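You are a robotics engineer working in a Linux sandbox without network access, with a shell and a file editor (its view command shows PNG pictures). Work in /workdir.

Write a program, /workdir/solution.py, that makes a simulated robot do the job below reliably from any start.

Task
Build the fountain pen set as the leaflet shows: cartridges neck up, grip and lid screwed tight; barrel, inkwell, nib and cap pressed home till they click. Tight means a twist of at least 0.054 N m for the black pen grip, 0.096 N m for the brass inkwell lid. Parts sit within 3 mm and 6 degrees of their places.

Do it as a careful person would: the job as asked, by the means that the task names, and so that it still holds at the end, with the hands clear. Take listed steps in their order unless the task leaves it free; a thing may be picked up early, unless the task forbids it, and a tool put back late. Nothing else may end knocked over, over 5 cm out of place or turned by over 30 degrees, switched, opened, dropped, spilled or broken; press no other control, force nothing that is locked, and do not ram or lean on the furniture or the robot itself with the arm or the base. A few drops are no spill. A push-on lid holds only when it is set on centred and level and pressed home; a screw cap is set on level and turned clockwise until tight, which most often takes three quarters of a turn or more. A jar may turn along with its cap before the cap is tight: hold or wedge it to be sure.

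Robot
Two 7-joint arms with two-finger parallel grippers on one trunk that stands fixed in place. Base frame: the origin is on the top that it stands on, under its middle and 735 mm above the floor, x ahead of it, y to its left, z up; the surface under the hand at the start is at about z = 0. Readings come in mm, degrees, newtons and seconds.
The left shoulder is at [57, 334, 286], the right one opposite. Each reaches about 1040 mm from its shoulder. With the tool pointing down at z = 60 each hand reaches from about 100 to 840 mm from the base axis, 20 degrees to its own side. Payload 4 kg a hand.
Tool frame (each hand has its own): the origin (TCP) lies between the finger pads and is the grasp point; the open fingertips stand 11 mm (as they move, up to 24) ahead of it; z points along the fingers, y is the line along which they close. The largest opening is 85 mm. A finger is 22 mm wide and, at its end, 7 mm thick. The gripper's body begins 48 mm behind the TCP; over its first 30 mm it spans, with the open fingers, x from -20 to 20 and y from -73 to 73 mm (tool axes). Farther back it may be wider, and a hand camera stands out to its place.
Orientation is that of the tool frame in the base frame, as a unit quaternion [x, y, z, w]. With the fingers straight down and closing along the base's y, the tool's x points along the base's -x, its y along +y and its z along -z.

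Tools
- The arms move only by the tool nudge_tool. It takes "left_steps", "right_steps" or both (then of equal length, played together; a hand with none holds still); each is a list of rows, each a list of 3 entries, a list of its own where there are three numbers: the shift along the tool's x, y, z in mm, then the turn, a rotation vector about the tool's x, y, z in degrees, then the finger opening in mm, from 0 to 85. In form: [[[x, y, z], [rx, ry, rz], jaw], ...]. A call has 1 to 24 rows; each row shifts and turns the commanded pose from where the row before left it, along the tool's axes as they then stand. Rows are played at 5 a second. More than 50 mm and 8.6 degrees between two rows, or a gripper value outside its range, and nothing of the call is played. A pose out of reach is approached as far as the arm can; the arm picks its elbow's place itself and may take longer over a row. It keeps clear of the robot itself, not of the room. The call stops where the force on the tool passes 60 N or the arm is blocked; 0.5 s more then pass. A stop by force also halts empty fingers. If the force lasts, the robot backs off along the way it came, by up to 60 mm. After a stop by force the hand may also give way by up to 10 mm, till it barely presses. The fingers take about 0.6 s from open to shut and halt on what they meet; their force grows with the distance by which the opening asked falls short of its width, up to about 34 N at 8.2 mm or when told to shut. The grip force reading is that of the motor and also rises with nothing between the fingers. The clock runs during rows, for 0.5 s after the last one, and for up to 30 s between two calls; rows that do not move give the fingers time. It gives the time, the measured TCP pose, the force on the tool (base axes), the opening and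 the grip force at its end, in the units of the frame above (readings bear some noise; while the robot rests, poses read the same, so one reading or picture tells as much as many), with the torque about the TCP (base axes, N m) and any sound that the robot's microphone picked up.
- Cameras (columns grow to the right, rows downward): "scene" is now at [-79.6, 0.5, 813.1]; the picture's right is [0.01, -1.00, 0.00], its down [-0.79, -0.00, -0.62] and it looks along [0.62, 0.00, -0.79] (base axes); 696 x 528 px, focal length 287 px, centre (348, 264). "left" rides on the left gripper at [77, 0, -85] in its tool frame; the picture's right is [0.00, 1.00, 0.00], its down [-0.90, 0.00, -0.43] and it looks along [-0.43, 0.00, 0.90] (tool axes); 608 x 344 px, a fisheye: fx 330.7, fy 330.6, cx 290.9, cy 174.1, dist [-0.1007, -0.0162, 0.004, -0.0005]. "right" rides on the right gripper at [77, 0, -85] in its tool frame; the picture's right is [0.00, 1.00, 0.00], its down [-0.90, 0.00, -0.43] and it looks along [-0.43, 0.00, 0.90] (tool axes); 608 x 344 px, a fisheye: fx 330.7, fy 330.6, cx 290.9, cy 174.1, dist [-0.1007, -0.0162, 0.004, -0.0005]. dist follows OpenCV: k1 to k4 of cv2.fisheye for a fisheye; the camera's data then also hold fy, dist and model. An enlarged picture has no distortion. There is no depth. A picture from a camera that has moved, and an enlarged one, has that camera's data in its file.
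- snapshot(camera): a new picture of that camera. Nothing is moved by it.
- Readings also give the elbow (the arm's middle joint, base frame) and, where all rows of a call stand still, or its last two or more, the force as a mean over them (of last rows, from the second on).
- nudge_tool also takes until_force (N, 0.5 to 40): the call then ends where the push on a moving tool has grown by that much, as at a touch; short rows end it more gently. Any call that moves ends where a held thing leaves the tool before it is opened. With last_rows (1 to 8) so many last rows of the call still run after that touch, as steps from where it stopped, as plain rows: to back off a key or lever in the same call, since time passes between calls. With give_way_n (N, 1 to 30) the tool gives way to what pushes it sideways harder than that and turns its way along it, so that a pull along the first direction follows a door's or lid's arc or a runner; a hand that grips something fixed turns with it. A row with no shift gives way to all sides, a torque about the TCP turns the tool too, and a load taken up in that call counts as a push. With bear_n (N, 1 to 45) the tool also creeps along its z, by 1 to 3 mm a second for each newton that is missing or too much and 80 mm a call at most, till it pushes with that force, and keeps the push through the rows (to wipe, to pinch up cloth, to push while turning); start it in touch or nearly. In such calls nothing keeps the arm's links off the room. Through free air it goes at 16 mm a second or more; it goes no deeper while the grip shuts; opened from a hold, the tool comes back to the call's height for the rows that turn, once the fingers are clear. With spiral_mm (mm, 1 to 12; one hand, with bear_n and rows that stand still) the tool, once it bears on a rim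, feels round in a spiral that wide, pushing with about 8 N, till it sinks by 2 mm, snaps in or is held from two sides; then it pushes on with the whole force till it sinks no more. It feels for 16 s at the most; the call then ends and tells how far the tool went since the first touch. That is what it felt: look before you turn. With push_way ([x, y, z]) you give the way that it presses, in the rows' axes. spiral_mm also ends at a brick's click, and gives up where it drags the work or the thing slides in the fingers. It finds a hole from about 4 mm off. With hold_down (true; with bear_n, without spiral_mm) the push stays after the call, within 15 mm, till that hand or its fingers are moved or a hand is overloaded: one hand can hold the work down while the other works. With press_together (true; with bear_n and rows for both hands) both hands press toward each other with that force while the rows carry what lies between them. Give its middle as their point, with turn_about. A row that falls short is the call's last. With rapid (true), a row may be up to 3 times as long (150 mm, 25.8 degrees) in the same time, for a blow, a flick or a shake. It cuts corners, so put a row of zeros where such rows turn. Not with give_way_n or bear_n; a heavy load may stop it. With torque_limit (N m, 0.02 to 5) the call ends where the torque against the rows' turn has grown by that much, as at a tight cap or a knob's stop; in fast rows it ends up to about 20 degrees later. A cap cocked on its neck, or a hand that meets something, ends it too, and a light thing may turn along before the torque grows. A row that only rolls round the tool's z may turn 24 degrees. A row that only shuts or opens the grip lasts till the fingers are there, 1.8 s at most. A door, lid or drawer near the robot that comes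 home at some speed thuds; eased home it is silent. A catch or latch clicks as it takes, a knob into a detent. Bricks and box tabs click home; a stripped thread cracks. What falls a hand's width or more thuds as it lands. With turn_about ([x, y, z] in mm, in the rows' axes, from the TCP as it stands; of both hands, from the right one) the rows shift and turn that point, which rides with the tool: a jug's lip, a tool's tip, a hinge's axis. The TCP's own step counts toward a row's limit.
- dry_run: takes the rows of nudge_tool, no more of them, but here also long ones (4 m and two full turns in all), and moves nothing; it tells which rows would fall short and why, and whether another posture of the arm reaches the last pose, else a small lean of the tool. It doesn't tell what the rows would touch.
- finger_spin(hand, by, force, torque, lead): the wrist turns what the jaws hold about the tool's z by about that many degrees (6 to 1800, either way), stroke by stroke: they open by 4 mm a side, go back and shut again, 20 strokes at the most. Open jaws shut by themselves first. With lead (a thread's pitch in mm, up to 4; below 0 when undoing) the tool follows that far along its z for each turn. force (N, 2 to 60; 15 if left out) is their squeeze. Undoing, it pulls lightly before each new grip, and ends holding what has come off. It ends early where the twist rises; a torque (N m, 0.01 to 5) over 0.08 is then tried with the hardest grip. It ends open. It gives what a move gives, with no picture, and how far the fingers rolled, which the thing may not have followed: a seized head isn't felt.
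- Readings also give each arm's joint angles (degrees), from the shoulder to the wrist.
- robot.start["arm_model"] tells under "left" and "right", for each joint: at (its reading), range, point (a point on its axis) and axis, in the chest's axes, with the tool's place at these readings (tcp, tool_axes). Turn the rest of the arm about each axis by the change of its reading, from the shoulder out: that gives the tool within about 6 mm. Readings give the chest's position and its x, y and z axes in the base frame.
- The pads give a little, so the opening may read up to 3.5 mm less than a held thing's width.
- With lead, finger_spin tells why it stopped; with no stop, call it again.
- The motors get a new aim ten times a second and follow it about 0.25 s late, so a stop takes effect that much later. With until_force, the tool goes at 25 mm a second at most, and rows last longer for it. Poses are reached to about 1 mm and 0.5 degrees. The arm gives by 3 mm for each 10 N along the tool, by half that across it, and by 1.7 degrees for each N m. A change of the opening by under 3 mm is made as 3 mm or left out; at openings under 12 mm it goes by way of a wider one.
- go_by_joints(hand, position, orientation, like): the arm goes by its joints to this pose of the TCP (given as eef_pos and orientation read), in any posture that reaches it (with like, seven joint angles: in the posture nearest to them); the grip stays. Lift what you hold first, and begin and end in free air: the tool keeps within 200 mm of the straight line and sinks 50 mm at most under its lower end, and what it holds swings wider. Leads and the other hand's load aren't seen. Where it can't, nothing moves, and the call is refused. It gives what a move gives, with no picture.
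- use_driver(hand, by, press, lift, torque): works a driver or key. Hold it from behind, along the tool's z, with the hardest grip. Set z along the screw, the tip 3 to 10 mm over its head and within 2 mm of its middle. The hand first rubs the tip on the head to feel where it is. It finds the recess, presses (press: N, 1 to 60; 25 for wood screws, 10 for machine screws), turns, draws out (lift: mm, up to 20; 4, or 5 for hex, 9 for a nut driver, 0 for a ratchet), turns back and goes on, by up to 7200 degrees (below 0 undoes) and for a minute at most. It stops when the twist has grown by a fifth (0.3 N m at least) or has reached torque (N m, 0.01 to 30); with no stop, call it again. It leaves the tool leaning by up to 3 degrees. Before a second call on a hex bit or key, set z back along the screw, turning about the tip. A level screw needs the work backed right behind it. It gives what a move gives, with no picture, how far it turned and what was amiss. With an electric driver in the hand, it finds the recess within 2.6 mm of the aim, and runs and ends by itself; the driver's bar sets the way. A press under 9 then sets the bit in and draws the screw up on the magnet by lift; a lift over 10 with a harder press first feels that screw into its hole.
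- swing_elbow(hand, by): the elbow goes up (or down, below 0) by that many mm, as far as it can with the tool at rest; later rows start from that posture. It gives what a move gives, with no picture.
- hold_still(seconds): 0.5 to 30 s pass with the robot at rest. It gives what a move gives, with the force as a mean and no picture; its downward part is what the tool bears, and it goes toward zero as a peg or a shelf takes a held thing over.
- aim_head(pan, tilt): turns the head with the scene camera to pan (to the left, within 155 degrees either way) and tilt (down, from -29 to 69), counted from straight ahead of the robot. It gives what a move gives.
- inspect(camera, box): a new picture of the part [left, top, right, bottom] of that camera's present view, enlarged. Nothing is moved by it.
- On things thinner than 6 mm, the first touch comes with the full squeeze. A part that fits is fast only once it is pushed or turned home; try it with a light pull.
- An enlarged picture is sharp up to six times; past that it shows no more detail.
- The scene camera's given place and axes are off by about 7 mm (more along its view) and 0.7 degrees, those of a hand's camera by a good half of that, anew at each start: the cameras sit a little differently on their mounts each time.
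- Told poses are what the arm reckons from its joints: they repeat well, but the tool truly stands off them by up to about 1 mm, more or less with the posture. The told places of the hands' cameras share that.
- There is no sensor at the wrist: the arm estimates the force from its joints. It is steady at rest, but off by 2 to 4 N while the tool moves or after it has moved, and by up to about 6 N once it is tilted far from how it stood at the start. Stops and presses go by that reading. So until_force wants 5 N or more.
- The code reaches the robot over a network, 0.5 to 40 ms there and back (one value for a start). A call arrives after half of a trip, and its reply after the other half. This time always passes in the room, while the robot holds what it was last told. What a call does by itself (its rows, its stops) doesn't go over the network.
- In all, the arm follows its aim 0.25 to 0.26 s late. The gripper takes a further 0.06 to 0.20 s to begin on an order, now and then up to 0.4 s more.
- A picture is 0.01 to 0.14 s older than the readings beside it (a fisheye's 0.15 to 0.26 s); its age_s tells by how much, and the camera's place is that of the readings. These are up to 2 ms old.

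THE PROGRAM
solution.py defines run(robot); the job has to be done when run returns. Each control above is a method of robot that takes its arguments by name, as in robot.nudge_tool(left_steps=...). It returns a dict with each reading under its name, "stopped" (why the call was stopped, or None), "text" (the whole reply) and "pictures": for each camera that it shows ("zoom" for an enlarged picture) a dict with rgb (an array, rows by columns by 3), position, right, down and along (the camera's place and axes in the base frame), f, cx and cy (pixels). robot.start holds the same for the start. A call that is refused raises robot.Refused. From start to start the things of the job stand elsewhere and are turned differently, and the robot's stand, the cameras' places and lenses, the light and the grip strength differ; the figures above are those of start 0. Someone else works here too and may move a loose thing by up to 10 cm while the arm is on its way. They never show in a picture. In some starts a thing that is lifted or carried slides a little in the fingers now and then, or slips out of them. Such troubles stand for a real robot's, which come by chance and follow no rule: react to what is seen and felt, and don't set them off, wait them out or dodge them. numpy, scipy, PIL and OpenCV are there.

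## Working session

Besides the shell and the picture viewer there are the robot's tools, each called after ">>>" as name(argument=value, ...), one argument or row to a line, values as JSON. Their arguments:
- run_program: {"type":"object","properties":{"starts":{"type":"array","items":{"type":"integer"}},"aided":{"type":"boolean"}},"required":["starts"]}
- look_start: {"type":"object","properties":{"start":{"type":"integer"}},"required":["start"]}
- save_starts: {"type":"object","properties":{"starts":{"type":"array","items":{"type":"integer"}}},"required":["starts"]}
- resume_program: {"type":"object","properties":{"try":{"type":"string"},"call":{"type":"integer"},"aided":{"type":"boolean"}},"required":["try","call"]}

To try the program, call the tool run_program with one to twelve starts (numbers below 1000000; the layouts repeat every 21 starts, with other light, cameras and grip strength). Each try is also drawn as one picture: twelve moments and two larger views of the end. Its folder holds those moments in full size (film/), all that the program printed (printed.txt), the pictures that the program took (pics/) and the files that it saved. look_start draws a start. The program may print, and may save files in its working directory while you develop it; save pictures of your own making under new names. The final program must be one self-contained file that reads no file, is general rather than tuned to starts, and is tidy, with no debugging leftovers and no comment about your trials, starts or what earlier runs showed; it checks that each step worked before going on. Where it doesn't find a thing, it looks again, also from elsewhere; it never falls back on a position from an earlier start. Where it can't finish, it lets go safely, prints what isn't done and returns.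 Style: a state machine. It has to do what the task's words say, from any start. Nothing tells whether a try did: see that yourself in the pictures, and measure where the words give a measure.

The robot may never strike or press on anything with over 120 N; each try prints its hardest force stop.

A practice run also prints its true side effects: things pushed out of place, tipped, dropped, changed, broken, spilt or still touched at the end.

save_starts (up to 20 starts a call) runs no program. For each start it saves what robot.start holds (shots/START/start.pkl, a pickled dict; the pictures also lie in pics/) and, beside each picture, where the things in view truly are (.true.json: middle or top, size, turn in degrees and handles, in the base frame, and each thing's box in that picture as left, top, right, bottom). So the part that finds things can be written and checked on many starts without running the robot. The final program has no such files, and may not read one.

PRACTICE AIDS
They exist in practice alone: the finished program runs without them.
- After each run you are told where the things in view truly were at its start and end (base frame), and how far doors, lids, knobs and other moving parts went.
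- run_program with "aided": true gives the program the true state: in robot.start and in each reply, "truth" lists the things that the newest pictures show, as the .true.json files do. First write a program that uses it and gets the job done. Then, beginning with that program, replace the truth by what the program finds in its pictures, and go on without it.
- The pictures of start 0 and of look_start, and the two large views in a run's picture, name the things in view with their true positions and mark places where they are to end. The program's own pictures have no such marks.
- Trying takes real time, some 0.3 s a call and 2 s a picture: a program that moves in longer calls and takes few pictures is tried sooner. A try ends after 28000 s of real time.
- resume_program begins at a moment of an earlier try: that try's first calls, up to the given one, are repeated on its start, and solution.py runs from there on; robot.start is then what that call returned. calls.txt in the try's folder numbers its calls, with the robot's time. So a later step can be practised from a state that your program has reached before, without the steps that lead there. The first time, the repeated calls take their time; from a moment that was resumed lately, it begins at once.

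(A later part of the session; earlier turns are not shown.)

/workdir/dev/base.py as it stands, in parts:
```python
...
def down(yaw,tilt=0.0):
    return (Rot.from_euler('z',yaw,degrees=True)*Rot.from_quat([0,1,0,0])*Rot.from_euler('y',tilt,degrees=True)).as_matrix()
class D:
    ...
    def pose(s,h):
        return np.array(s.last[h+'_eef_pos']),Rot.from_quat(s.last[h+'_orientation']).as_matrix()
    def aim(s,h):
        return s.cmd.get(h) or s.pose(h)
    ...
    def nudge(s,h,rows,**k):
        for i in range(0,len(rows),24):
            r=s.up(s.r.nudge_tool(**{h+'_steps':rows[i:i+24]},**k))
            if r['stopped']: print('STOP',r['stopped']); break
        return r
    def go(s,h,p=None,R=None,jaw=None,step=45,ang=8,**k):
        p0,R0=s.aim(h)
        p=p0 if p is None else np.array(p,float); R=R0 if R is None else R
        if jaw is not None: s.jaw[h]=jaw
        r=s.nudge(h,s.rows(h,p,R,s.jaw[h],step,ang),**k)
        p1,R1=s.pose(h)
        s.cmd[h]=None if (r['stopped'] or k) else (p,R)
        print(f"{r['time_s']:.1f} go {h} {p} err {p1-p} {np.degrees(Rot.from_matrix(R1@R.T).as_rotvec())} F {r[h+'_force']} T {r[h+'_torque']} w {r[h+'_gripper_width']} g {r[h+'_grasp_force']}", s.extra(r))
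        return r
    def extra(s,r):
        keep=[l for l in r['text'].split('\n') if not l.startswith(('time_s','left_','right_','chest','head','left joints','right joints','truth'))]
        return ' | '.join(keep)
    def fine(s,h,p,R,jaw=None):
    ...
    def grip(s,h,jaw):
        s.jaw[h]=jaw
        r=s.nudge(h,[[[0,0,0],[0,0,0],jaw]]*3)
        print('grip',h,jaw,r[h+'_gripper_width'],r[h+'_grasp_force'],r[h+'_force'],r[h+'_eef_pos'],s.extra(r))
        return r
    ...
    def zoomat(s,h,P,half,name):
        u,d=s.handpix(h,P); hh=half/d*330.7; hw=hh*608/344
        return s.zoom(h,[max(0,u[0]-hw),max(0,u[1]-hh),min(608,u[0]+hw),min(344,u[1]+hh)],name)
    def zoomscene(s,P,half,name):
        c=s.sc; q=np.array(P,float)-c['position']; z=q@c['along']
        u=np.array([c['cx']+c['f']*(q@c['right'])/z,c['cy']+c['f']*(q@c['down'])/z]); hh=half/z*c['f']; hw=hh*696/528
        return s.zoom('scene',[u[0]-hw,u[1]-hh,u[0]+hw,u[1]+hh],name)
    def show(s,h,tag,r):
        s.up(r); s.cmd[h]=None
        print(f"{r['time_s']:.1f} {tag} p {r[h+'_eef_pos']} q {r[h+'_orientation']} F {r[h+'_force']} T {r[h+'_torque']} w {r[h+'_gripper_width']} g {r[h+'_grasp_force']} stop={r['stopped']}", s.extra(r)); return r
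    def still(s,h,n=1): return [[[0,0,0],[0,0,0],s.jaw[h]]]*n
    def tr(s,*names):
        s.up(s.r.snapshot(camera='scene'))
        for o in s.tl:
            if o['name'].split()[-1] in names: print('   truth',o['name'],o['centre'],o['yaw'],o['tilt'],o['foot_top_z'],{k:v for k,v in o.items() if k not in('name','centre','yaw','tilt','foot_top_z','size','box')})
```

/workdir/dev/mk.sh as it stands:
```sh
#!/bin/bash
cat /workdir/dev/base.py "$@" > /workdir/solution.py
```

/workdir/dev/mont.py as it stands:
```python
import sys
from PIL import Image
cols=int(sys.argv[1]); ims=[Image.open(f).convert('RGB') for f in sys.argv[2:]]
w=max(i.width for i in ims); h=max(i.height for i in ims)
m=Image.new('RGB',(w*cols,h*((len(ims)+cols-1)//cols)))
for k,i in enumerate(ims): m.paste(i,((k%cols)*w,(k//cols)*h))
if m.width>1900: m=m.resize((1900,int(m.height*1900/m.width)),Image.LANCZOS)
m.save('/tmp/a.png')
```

View /tmp/a.png

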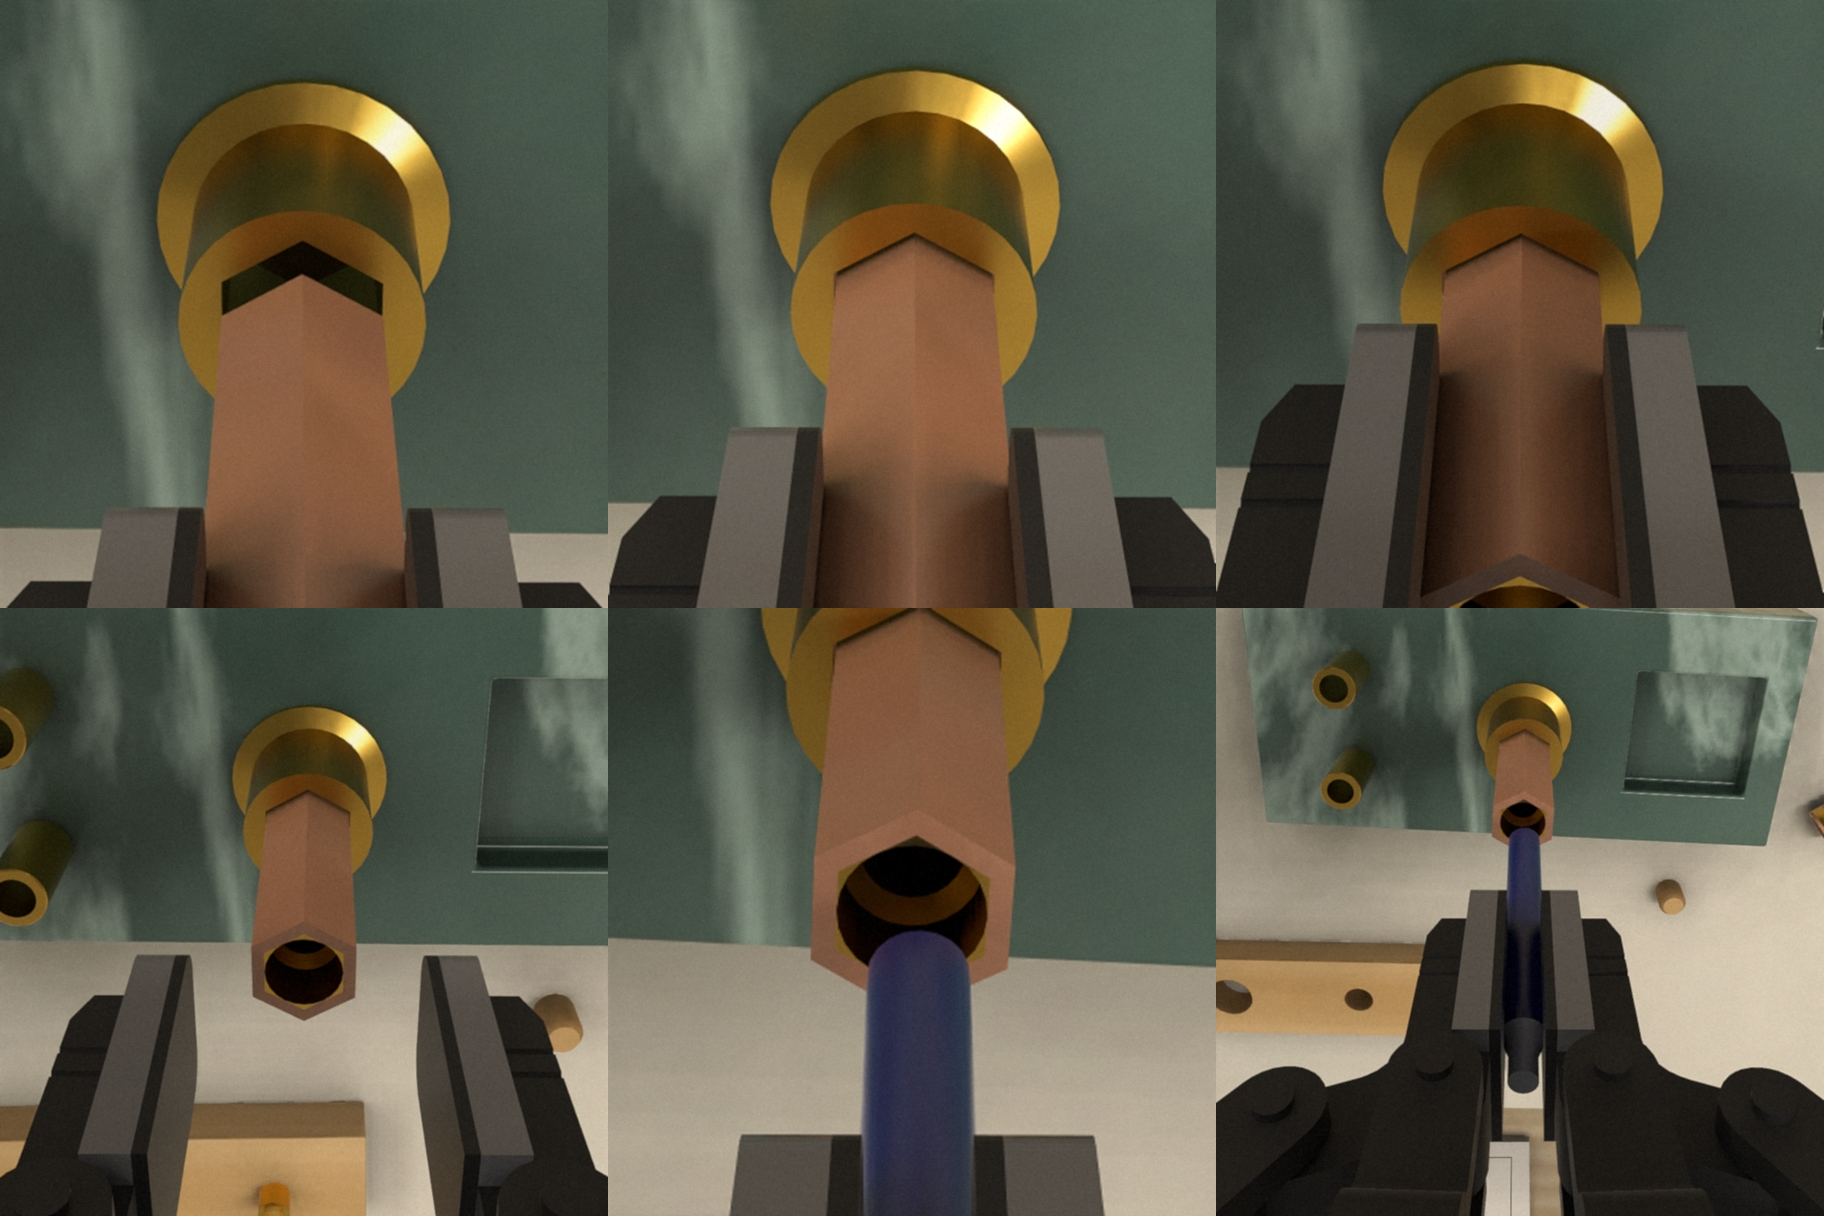

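```bash
cd /workdir
tail -3 runs/008_start0/calls.txt
cat > dev/e6.py <<'EOF'
def rx(a): return Rot.from_euler('x',a,degrees=True).as_matrix()
def turn(d,h,p,y0,y1):
    n=int(abs(y1-y0)//100+1); p0=d.aim(h)[0]
    for i in range(1,n+1): d.go(h,p0+(np.array(p)-p0)*i/n,down(y0+(y1-y0)*i/n))
def run(robot):
    d=D(robot); d.sc=pickle.load(open('/workdir/shots/0/start.pkl','rb'))['pictures']['scene'] if False else dict(position=np.array([-79.6,.5,813.1]),right=np.array([.0063,-1,0]),down=np.array([-.7855,-.0049,-.6188]),along=np.array([.6188,.0039,-.7855]),f=286.7,cx=348,cy=264)
    h='left'; d.jaw[h]=0
    p,R=d.pose(h); d.go(h,p+[-0.8,-0.3,-2])
    d.go(h,d.aim(h)[0]+[0,0,-37],step=3,until_force=8); d.tr('cartridge')
    d.grip(h,20); p,R=d.pose(h); d.go(h,p+[0,0,25]); d.zoomat(h,[243.5,188,104],12,'b0'); d.tr('cartridge')
    d.go(h,[243,188,230]); turn(d,h,[330,200,250],0,270)
    h='right'
    d.go(h,[407,-123,200],down(-137+180-0 if False else -137),jaw=30)
    # tool x = -(cos,sin)(yaw): yaw -137 -> x = -a (camera at thread side)
    a=np.array([np.cos(np.radians(-137)),np.sin(np.radians(-137)),0]); c=np.array([407,-123,16.])
    print(d.last['right_joint angles'])
    turn(d,h,c-a*7+[0,0,120],-137,-317)
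    print(d.last['right_joint angles'])
    d.go(h,c-a*7+[0,0,55]); d.zoomat(h,c,22,'b1')
    d.go(h,c-a*7+[0,0,19]); d.grip(h,0); d.zoomat(h,c,22,'b2'); d.go(h,c-a*7+[0,0,150]); d.tr('grip')
    H=np.array([330,-20,200.]); A=np.array([0,.7071,.7071])
    turn(d,h,H,-317,-90); d.go(h,H,rx(45)@down(-90)); print(d.last['right_joint angles']); d.tr('grip')
    zg=np.array([0,.7071,-.7071]); P=H+zg*19
    h='left'
    d.go(h,P+A*110,rx(-45)@down(270),jaw=28); print(d.last['left_joint angles'])
    d.go(h,P+A*62); d.zoomat(h,P+A*10,22,'b3'); d.zoomscene(P,120,'b4')
    d.go(h,P+A*37,step=5,until_force=8); d.zoomat(h,P+A*10,22,'b5'); d.zoomscene(P,60,'b6')
    d.grip(h,0); d.grip('right',28); d.tr('grip'); d.zoomat(h,P+A*10,22,'b7')
    d.go(h,P+A*100); d.zoomat(h,P+A*73,22,'b8');  d.tr('grip')
EOF
dev/mk.sh dev/e6.py
```

```text
29 39.7 s inspect
30 40.5 s inspect
31 40.8 s snapshot
```

>>> resume_program(
  try="008_start0",
  call=31,
  aided=true,
)

```text
start 0: the program ran to its end; ended at 96 s after 40 calls; force stops 0; side effects: set grip is still touched; picture: runs/009_start0/film.png
truly, at the start (base frame, mm): green marble stand middle [243.0, 188.0, 33.0], turned -93.0 degrees; ink cartridge middle [223.0, -162.0, 46.0], turned -91.0 degrees; ink cartridge middle [222.0, -207.0, 46.0], turned -91.0 degrees; ink cartridge middle [221.0, -252.0, 46.0], turned -91.0 degrees; six-sided pen barrel middle [368.0, 62.0, 44.0], turned -91.0 degrees; black pen grip middle [407.0, -123.0, 16.0], turned -137.0 degrees; gold pen nib middle [371.0, 172.0, 30.0], turned -91.0 degrees; peach pen cap middle [280.0, 328.0, 17.0], turned -146.0 degrees; blue inkwell middle [275.0, -131.0, 29.0], turned 139.0 degrees; brass inkwell lid middle [368.0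, -333.0, 16.0], turned -166.0 degrees; pen set leaflet middle [578.0, -19.0, 133.0], turned -90.0 degrees; cream craft board middle [297.0, -6.0, 12.0], turned -91.0 degrees
truly, at the end (base frame, mm): green marble stand middle [243.0, 188.0, 33.0], turned -93.0 degrees; ink cartridge middle [244.0, 188.0, 120.0], turned -91.0 degrees; ink cartridge middle [222.0, -207.0, 46.0], turned -91.0 degrees; ink cartridge middle [221.0, -252.0, 46.0], turned -91.0 degrees; six-sided pen barrel middle [244.0, 188.0, 66.0], turned -93.0 degrees; black pen grip middle [329.0, 42.0, 232.0], turned -88.0 degrees; gold pen nib middle [371.0, 172.0, 30.0], turned -91.0 degrees; peach pen cap middle [275.0, 325.0, 17.0], turned -146.0 degrees; blue inkwell middle [275.0, -131.0, 29.0], turned 139.0 degrees; brass inkwell lid middle [368.0, -333.0, 16.0], turned -166.0 degrees; cream craft board middle [297.0, -6.0, 12.0], turned -91.0 degrees; pen set leaflet middle [578.0, -19.0, 133.0], turned -90.0 degrees
0.11 -0.04 -0.29] F [-0.3, 0.5, -0.1] T [-0.11, -0.11, -0.07] w 30.8 g 0.1 
[10.5, 22.3, -27.4, 102.9, 12.0, 57.6, 0.1]
64.3 go right [ 409.56 -120.61  168.  ] err [ 0.54  0.61 -1.  ] [ 0.09  0.21 -0.18] F [0.8, -0.8, 0.2] T [0.03, 0.18, -0.06] w 30.8 g 0.2 
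67.2 go right [ 412.12 -118.23  136.  ] err [ 0.08  0.73 -0.9 ] [ 0.19 -0.17  0.07] F [-0.1, -1.0, 1.2] T [0.21, -0.05, -0.06] w 30.8 g 0.0 
[43.3, 26.4, 17.1, 108.6, -10.4, 46.3, -157.6]
68.1 go right [ 412.12 -118.23   71.  ] err [ 0.28  0.73 -1.1 ] [ 0.04 -0.11 -0.04] F [1.3, -1.7, 0.7] T [0.2, 0.31, -0.07] w 30.8 g 0.1 
69.6 go right [ 412.12 -118.23   35.  ] err [ 1.08 -0.17 -0.9 ] [ 0.04 -0.11 -0.04] F [-1.0, -0.4, 0.9] T [0.02, -0.06, -0.02] w 30.8 g 0.0 
grip right 0 14.3 34.3 [-0.7, -0.1, 0.9] [412.9, -118.2, 34.2] 
73.1 go right [ 412.12 -118.23  166.  ] err [-0.02  0.23 -0.4 ] [ 0.19 -0.17 -0.04] F [0.0, 0.4, 0.3] T [-0.04, 0.02, -0.02] w 14.3 g 33.5 
   truth black pen grip [407.0, -124.0, 147.0] -155.0 94 [139.0, 156.0] {}
75.6 go right [384.75 -85.48 177.33] err [ 0.25 -0.12 -0.53] [ 0.  0. -0.] F [-0.2, -0.7, 0.0] T [0.03, -0.02, -0.07] w 14.3 g 34.0 
78.1 go right [357.37 -52.74 188.67] err [ 0.63  0.34 -1.57] [ 0.03 -0.23 -0.2 ] F [1.5, -1.2, 0.1] T [0.05, 0.31, -0.04] w 14.3 g 34.3 
80.6 go right [330. -20. 200.] err [-0.1 -0.2 -2.2] [ 0.16 -0.32  0.16] F [-0.1, -1.6, -0.5] T [0.23, 0.07, -0.08] w 14.3 g 33.5 
82.3 go right [330. -20. 200.] err [ 0.4 -0.5 -1.6] [-0.07 -0.06  0.15] F [-3.4, -2.7, -0.7] T [0.17, -0.45, -0.45] w 14.3 g 34.0 
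[-32.2, 39.8, -73.7, 130.6, -3.7, 11.2, 65.4]
   truth black pen grip [330.0, -2.0, 191.0] -88.0 49 [174.0, 208.0] {}
84.8 go left [330.    71.22 264.35] err [-0.8   0.68  2.65] [ 0.03 -0.11 -0.04] F [3.2, 2.6, 1.2] T [-0.26, 0.41, -0.29] w 27.9 g 0.0 
[-116.1, -16.0, -108.5, 126.4, -63.5, 74.5, -48.5]
85.7 go left [330.    37.28 230.41] err [-0.5   0.72  3.09] [ 0.1  -0.09 -0.22] F [1.6, 0.8, 1.1] T [-0.04, 0.12, 0.04] w 27.9 g 0.0 
88.9 go left [330.    19.6  212.73] err [-0.6   0.1   2.87] [-0.05 -0.03 -0.07] F [0.6, 1.7, 1.7] T [-0.19, 0.16, 0.05] w 27.9 g 0.2 
grip left 0 11.7 33.8 [2.9, 2.4, 1.6] [330.3, 20.1, 215.8] 
grip right 28 28.4 0.2 [-2.5, -3.1, 0.9] [330.3, -20.1, 198.2] 
   truth black pen grip [329.0, -2.0, 190.0] -88.0 49 [173.0, 207.0] {}
95.5 go left [330.    64.14 257.28] err [-0.6   0.96  0.32] [0. 0. 0.] F [1.1, 2.0, 1.4] T [-0.2, 0.1, 0.05] w 11.7 g 34.3 
   truth black pen grip [329.0, 42.0, 232.0] -88.0 49 [215.0, 249.0] {}
```

```bash
cd /workdir; cd $(ls -d runs/* | tail -1); pwd; cut -c1-250 printed.txt | grep -v "222.0, -207\|221.0, -252" | head -36;  python3 ../../dev/mont.py 3 b[0-8].png
```

```text
/workdir/runs/009_start0
41.5 go left [242.9 188.1 167.5] err [-0.4  0.6  0.1] [0. 0. 0.] F [-0.4, -0.5, 1.2] T [-0.04, -0.12, -0.27] w 7.3 g 33.4 
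STOP stopped in row 9 (left hand): the force on the tool changed by as much as was asked; the commanded pose now lies on the row's line, as far along as the tool got
43.9 go left [242.9 188.1 130.5] err [-0.5 -0.1 15.9] [0. 0. 0.] F [-1.1, -0.6, -3.2] T [0.03, 0.03, -0.21] w 7.3 g 33.8 stopped in row 9 (left hand): the force on the tool changed by as much as was asked; the commanded pose now lies on the row's lin
   truth ink cartridge [244.0, 188.0, 120.0] -91.0 0 [84.0, 157.0] {}
grip left 20 20.0 0.0 [-0.7, -0.3, 1.5] [242.4, 188.0, 146.4] 
46.3 go left [242.4 188.  171.4] err [-0.4  0.1  0.8] [-0.   -0.11  0.  ] F [1.7, -0.4, 1.3] T [0.08, 0.11, -0.18] w 20.0 g 0.0 
   truth ink cartridge [244.0, 188.0, 120.0] -91.0 0 [84.0, 157.0] {}
48.1 go left [243. 188. 230.] err [0.4 0.  2.2] [-0.11 -0.11  0.12] F [1.4, 0.0, 0.6] T [0.02, 0.24, -0.12] w 20.0 g 0.0 
51.1 go left [272.   192.   236.67] err [0.   0.1  2.23] [-0.24 -0.24  0.08] F [0.5, -1.5, 0.2] T [0.14, 0.11, -0.1] w 20.0 g 0.0 
54.2 go left [301.   196.   243.33] err [-0.3  -0.1   2.87] [-0.11  0.    0.11] F [-0.1, -0.1, 1.2] T [0.06, 0.0, -0.01] w 20.0 g 0.0 
57.3 go left [330. 200. 250.] err [-0.3  0.1  3. ] [-0.16 -0.32  0.32] F [-0.2, -0.6, -0.1] T [0.06, 0.0, -0.21] w 20.0 g 0.0 
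61.4 go right [ 407. -123.  200.] err [0.8 0.1 0. ] [-0.11 -0.04 -0.29] F [-0.3, 0.5, -0.1] T [-0.11, -0.11, -0.07] w 30.8 g 0.1 
[10.5, 22.3, -27.4, 102.9, 12.0, 57.6, 0.1]
64.3 go right [ 409.56 -120.61  168.  ] err [ 0.54  0.61 -1.  ] [ 0.09  0.21 -0.18] F [0.8, -0.8, 0.2] T [0.03, 0.18, -0.06] w 30.8 g 0.2 
67.2 go right [ 412.12 -118.23  136.  ] err [ 0.08  0.73 -0.9 ] [ 0.19 -0.17  0.07] F [-0.1, -1.0, 1.2] T [0.21, -0.05, -0.06] w 30.8 g 0.0 
[43.3, 26.4, 17.1, 108.6, -10.4, 46.3, -157.6]
68.1 go right [ 412.12 -118.23   71.  ] err [ 0.28  0.73 -1.1 ] [ 0.04 -0.11 -0.04] F [1.3, -1.7, 0.7] T [0.2, 0.31, -0.07] w 30.8 g 0.1 
69.6 go right [ 412.12 -118.23   35.  ] err [ 1.08 -0.17 -0.9 ] [ 0.04 -0.11 -0.04] F [-1.0, -0.4, 0.9] T [0.02, -0.06, -0.02] w 30.8 g 0.0 
grip right 0 14.3 34.3 [-0.7, -0.1, 0.9] [412.9, -118.2, 34.2] 
73.1 go right [ 412.12 -118.23  166.  ] err [-0.02  0.23 -0.4 ] [ 0.19 -0.17 -0.04] F [0.0, 0.4, 0.3] T [-0.04, 0.02, -0.02] w 14.3 g 33.5 
   truth black pen grip [407.0, -124.0, 147.0] -155.0 94 [139.0, 156.0] {}
75.6 go right [384.75 -85.48 177.33] err [ 0.25 -0.12 -0.53] [ 0.  0. -0.] F [-0.2, -0.7, 0.0] T [0.03, -0.02, -0.07] w 14.3 g 34.0 
78.1 go right [357.37 -52.74 188.67] err [ 0.63  0.34 -1.57] [ 0.03 -0.23 -0.2 ] F [1.5, -1.2, 0.1] T [0.05, 0.31, -0.04] w 14.3 g 34.3 
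80.6 go right [330. -20. 200.] err [-0.1 -0.2 -2.2] [ 0.16 -0.32  0.16] F [-0.1, -1.6, -0.5] T [0.23, 0.07, -0.08] w 14.3 g 33.5 
82.3 go right [330. -20. 200.] err [ 0.4 -0.5 -1.6] [-0.07 -0.06  0.15] F [-3.4, -2.7, -0.7] T [0.17, -0.45, -0.45] w 14.3 g 34.0 
[-32.2, 39.8, -73.7, 130.6, -3.7, 11.2, 65.4]
   truth black pen grip [330.0, -2.0, 191.0] -88.0 49 [174.0, 208.0] {}
84.8 go left [330.    71.22 264.35] err [-0.8   0.68  2.65] [ 0.03 -0.11 -0.04] F [3.2, 2.6, 1.2] T [-0.26, 0.41, -0.29] w 27.9 g 0.0 
[-116.1, -16.0, -108.5, 126.4, -63.5, 74.5, -48.5]
85.7 go left [330.    37.28 230.41] err [-0.5   0.72  3.09] [ 0.1  -0.09 -0.22] F [1.6, 0.8, 1.1] T [-0.04, 0.12, 0.04] w 27.9 g 0.0 
88.9 go left [330.    19.6  212.73] err [-0.6   0.1   2.87] [-0.05 -0.03 -0.07] F [0.6, 1.7, 1.7] T [-0.19, 0.16, 0.05] w 27.9 g 0.2 
grip left 0 11.7 33.8 [2.9, 2.4, 1.6] [330.3, 20.1, 215.8] 
grip right 28 28.4 0.2 [-2.5, -3.1, 0.9] [330.3, -20.1, 198.2] 
   truth black pen grip [329.0, -2.0, 190.0] -88.0 49 [173.0, 207.0] {}
95.5 go left [330.    64.14 257.28] err [-0.6   0.96  0.32] [0. 0. 0.] F [1.1, 2.0, 1.4] T [-0.2, 0.1, 0.05] w 11.7 g 34.3 
   truth black pen grip [329.0, 42.0, 232.0] -88.0 49 [215.0, 249.0] {}
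```

View /tmp/a.png

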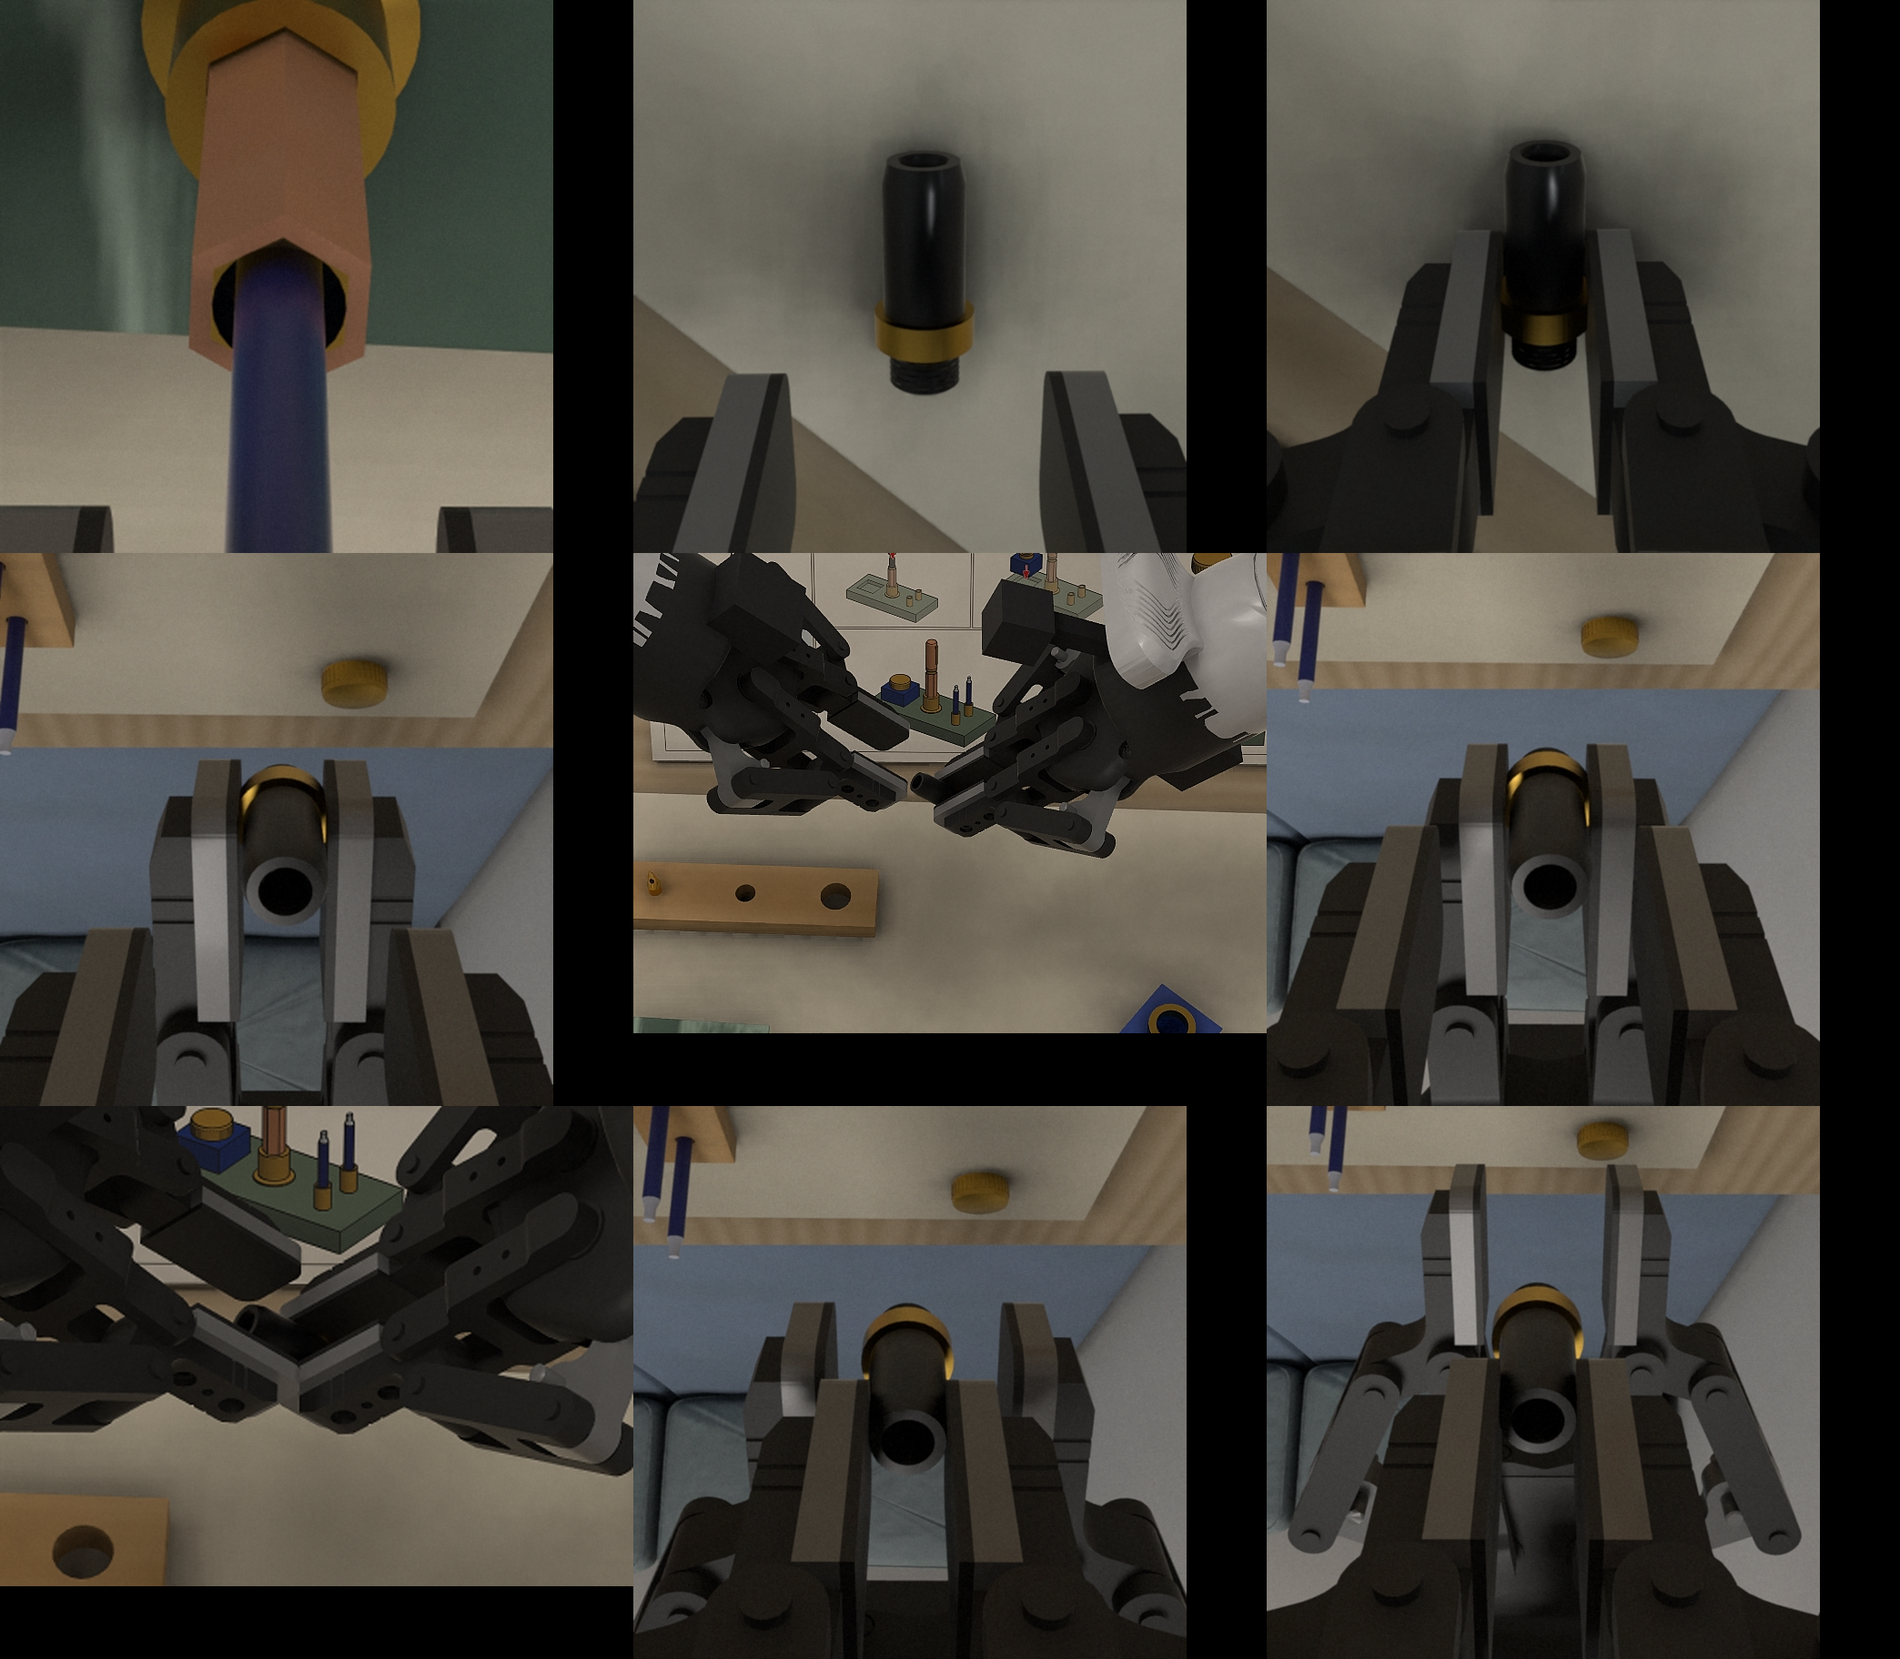

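```bash
cd /workdir
python3 - <<'EOF'
s=open('/workdir/dev/base.py').read()
s=s.replace("s.cmd[h]=None if (r['stopped'] or k) else (p,R)","s.cmd[h]=None")
s=s.replace("'left joints','right joints','truth'))]\n        return ' | '.join(keep)","'left joints','right joints','truth'))]\n        return ' | '.join(keep).replace('; the commanded pose now lies on the row\\'s line, as far along as the tool got','').replace('the force on the tool changed by as much as was asked','UF')")
s=s.replace(" stop={r['stopped']}","").replace("if r['stopped']: print('STOP',r['stopped']); break","if r['stopped']: break")
s=s.replace("if o['name'].split()[-1] in names:","if o['name'].split()[-1] in names and not(o['name']=='ink cartridge' and o['centre'][1]<-100):")
s=s.replace("""print(f"{r['time_s']:.1f} go {h} {p} err""","""if k or r['stopped'] or np.linalg.norm(p1-p)>2: print(f"{r['time_s']:.1f} go {h} {p} err""")
s+='''
def rx(a): return Rot.from_euler('x',a,degrees=True).as_matrix()
def turn(d,h,p,y0,y1):
    n=int(abs(y1-y0)//100+1); p0=d.aim(h)[0]
    for i in range(1,n+1): d.go(h,p0+(np.array(p)-p0)*i/n,down(y0+(y1-y0)*i/n))
SC=dict(position=np.array([-79.6,.5,813.1]),right=np.array([.0063,-1,0]),down=np.array([-.7855,-.0049,-.6188]),along=np.array([.6188,.0039,-.7855]),f=286.7,cx=348,cy=264)
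'''
open('/workdir/dev/base.py','w').write(s)
EOF
tail -1 runs/009_start0/calls.txt
cat > dev/e7.py <<'EOF'
def run(robot):
    d=D(robot); d.sc=SC; d.jaw['left']=0; d.jaw['right']=28
    d.go('left',[330,200,300],down(270)); turn(d,'left',[330,420,300],270,90)
    h='right'
    d.go(h,[330,-20,260],down(-90),jaw=0); d.go(h,[243.5,188,200],down(-60)); d.go(h,[243.5,188,186])
    for i in range(7):
        d.go(h,d.pose(h)[0]*[0,0,1]+[243.5,188,-10],step=2,until_force=12); d.tr('cartridge')
        if d.last['stopped'] and d.pose(h)[0][2]<133: break
    d.go(h,[243.5,188,160]); d.zoomat(h,[243.5,188,104],12,'c0'); d.tr('cartridge','stand')
    d.go(h,[243.5,188,250]); d.go(h,[330,-300,280],down(-60))
    h='left'
    R=down(90)@Rot.from_euler('y',4,degrees=True).as_matrix()
    d.go(h,[243.5,188,200],R); d.tr('grip')
    if d.truth['grip']['tilt']>4:
        R=down(90)@Rot.from_euler('y',-4,degrees=True).as_matrix(); d.go(h,[243.5,188,200],R); d.tr('grip'); print('neg')
    c=np.array(d.truth['grip']['centre']); d.go(h,d.pose(h)[0]+[243.5,188,127]-c,R); d.tr('grip'); d.zoomat(h,[243.5,188,106],12,'c1')
    d.zoomscene([243.5,188,115],40,'c2')
    d.go(h,d.pose(h)[0]+[0,0,-14],step=2,until_force=6); d.tr('grip'); d.zoomat(h,[243.5,188,106],12,'c3')
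EOF
dev/mk.sh dev/e7.py
```

```text
71 96.3 s snapshot
```

>>> resume_program(
  try="009_start0",
  call=71,
  aided=true,
)

```text
start 0: the program ran to its end; ended at 134 s after 34 calls; force stops 0; side effects: set grip is still touched; picture: runs/010_start0/film.png
truly, at the start (base frame, mm): green marble stand middle [243.0, 188.0, 33.0], turned -93.0 degrees; ink cartridge middle [223.0, -162.0, 46.0], turned -91.0 degrees; ink cartridge middle [222.0, -207.0, 46.0], turned -91.0 degrees; ink cartridge middle [221.0, -252.0, 46.0], turned -91.0 degrees; six-sided pen barrel middle [368.0, 62.0, 44.0], turned -91.0 degrees; black pen grip middle [407.0, -123.0, 16.0], turned -137.0 degrees; gold pen nib middle [371.0, 172.0, 30.0], turned -91.0 degrees; peach pen cap middle [280.0, 328.0, 17.0], turned -146.0 degrees; blue inkwell middle [275.0, -131.0, 29.0], turned 139.0 degrees; brass inkwell lid middle [368.0, -333.0, 16.0], turned -166.0 degrees; pen set leaflet middle [578.0, -19.0, 133.0], turned -90.0 degrees; cream craft board middle [297.0, -6.0, 12.0], turned -91.0 degrees
truly, at the end (base frame, mm): green marble stand middle [244.0, 188.0, 33.0], turned -93.0 degrees; ink cartridge middle [244.0, 188.0, 77.0], turned -91.0 degrees; ink cartridge middle [222.0, -207.0, 46.0], turned -91.0 degrees; ink cartridge middle [221.0, -252.0, 46.0], turned -91.0 degrees; six-sided pen barrel middle [244.0, 188.0, 66.0], turned -93.0 degrees; black pen grip middle [244.0, 188.0, 114.0], turned 91.0 degrees; peach pen cap middle [275.0, 325.0, 17.0], turned -146.0 degrees; blue inkwell middle [275.0, -131.0, 29.0], turned 139.0 degrees; brass inkwell lid middle [368.0, -333.0, 16.0], turned -166.0 degrees; cream craft board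 middle [297.0, -6.0, 12.0], turned -91.0 degrees; pen set leaflet middle [578.0, -19.0, 133.0], turned -90.0 degrees; orange t-shirt middle [211.0, 587.0, 38.0], its own corners (two of the hem, then the upper outer ends) [[138.0, 587.0, 1.0], [210.0, 601.0, 1.0], [264.0, 494.0, 1.0], [162.0, 672.0, 1.0]], the middle of its top edge [290.0, 578.0, 7.0], 19% lying open
110.0 go right [243.5 188.  176.1] err [0.1 0.6 4.2] [ 0.26 -0.02 -0.1 ] F [0.0, -1.1, 6.8] T [0.1, 0.11, -0.04] w 0.0 g 23.8 
   truth ink cartridge [244.0, 188.0, 120.0] -91.0 0 [84.0, 157.0] {}
111.8 go right [243.5 188.  170.3] err [-0.2  0.8  0.9] [ 0.04 -0.16 -0.  ] F [-0.5, -0.2, 9.3] T [-0.02, -0.03, -0.04] w 0.0 g 23.5 
   truth ink cartridge [244.0, 188.0, 111.0] -91.0 0 [75.0, 148.0] {}
113.5 go right [243.5 188.  161.2] err [ 0.2  0.3 -0.2] [ 0.26 -0.02  0.1 ] F [-0.1, -1.8, 9.1] T [0.13, 0.07, -0.05] w 0.0 g 24.4 
   truth ink cartridge [244.0, 188.0, 101.0] -91.0 1 [65.0, 138.0] {}
115.2 go right [243.5 188.  151. ] err [ 0.2 -0.1  0. ] [0. 0. 0.] F [0.5, -2.0, 8.7] T [0.24, 0.1, 0.01] w 0.0 g 23.9 
   truth ink cartridge [244.0, 188.0, 91.0] -91.0 0 [55.0, 128.0] {}
117.0 go right [243.5 188.  141. ] err [ 0.  -0.3 -0.8] [-0.1   0.06  0.  ] F [0.1, -0.6, 7.5] T [0.19, 0.06, 0.0] w 0.0 g 24.5 
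   truth ink cartridge [244.0, 188.0, 80.0] -91.0 1 [44.0, 117.0] {}
119.0 go right [243.5 188.  130.2] err [-0.1 -0.4  7.1] [-0.11 -0.2  -0.  ] F [0.9, 0.1, 2.5] T [-0.01, 0.07, -0.13] w 0.0 g 23.9 stopped in row 6 (right hand): UF
   truth ink cartridge [244.0, 188.0, 77.0] -91.0 0 [41.0, 114.0] {}
120.7 go right [243.5 188.  127.3] err [-0.2 -1.2 10. ] [ 0.26 -0.01 -0.1 ] F [1.0, 0.7, 2.7] T [-0.01, 0.15, -0.17] w 0.0 g 24.0 stopped in row 6 (right hand): UF
   truth ink cartridge [244.0, 188.0, 77.0] -91.0 0 [41.0, 114.0] {}
   truth green marble stand [243.0, 188.0, 33.0] -93.0 0 [9.0, 57.0] {}
   truth ink cartridge [244.0, 188.0, 77.0] -91.0 0 [41.0, 114.0] {}
   truth black pen grip [242.0, 183.0, 167.0] 91.0 0 [149.0, 184.0] {}
   truth black pen grip [245.0, 188.0, 126.0] 91.0 1 [108.0, 144.0] {}
133.6 go left [244.8 193.  145.9] err [-0.3  0.   2.3] [0. 0. 0.] F [-1.0, -0.6, 1.9] T [-0.04, -0.12, -0.01] w 11.7 g 33.7 stopped in row 7 (left hand): UF
   truth black pen grip [244.0, 188.0, 114.0] 91.0 0 [97.0, 132.0] {}
```

```bash
cd /workdir; cd $(ls -d runs/* | tail -1); pwd; tail -1 calls.txt;  python3 ../../dev/mont.py 3 c[0-8].png
```

```text
/workdir/runs/010_start0
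105 134.2 s inspect
```

View /tmp/a.png

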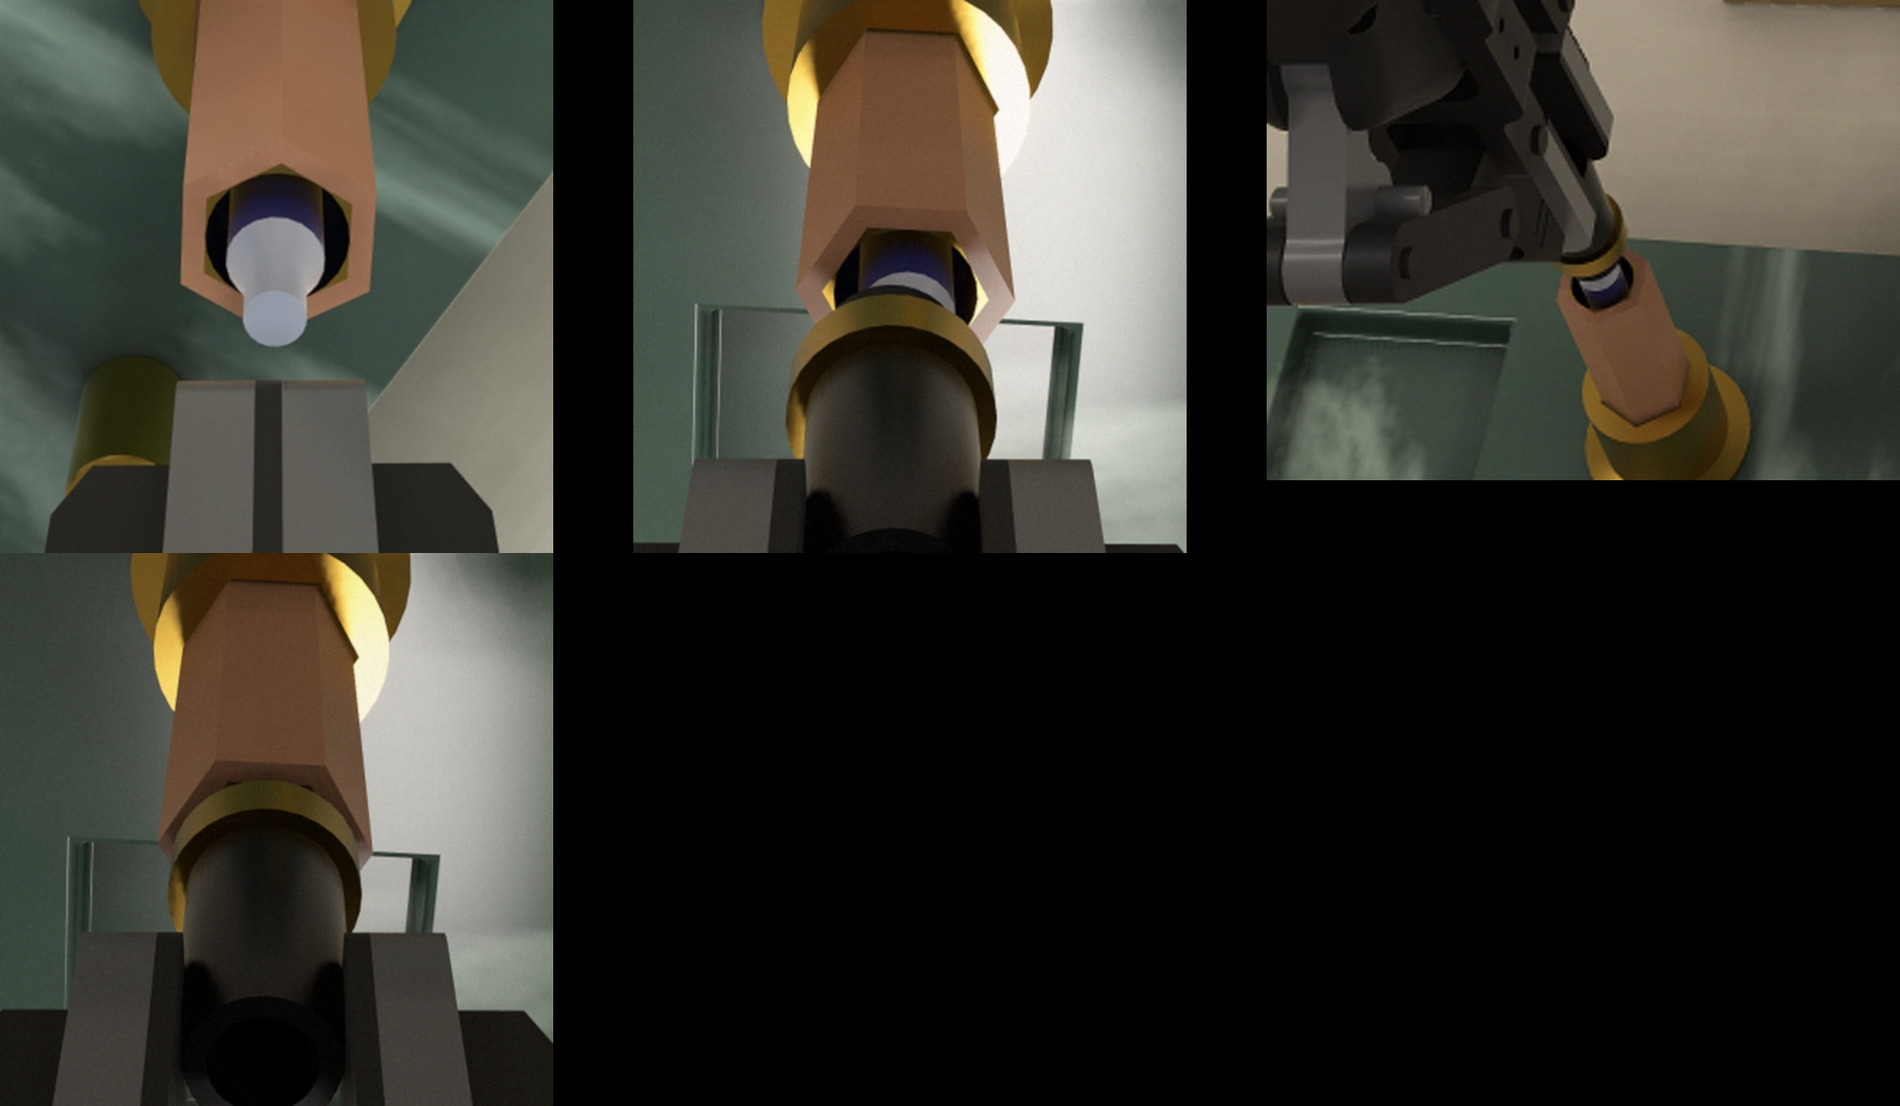

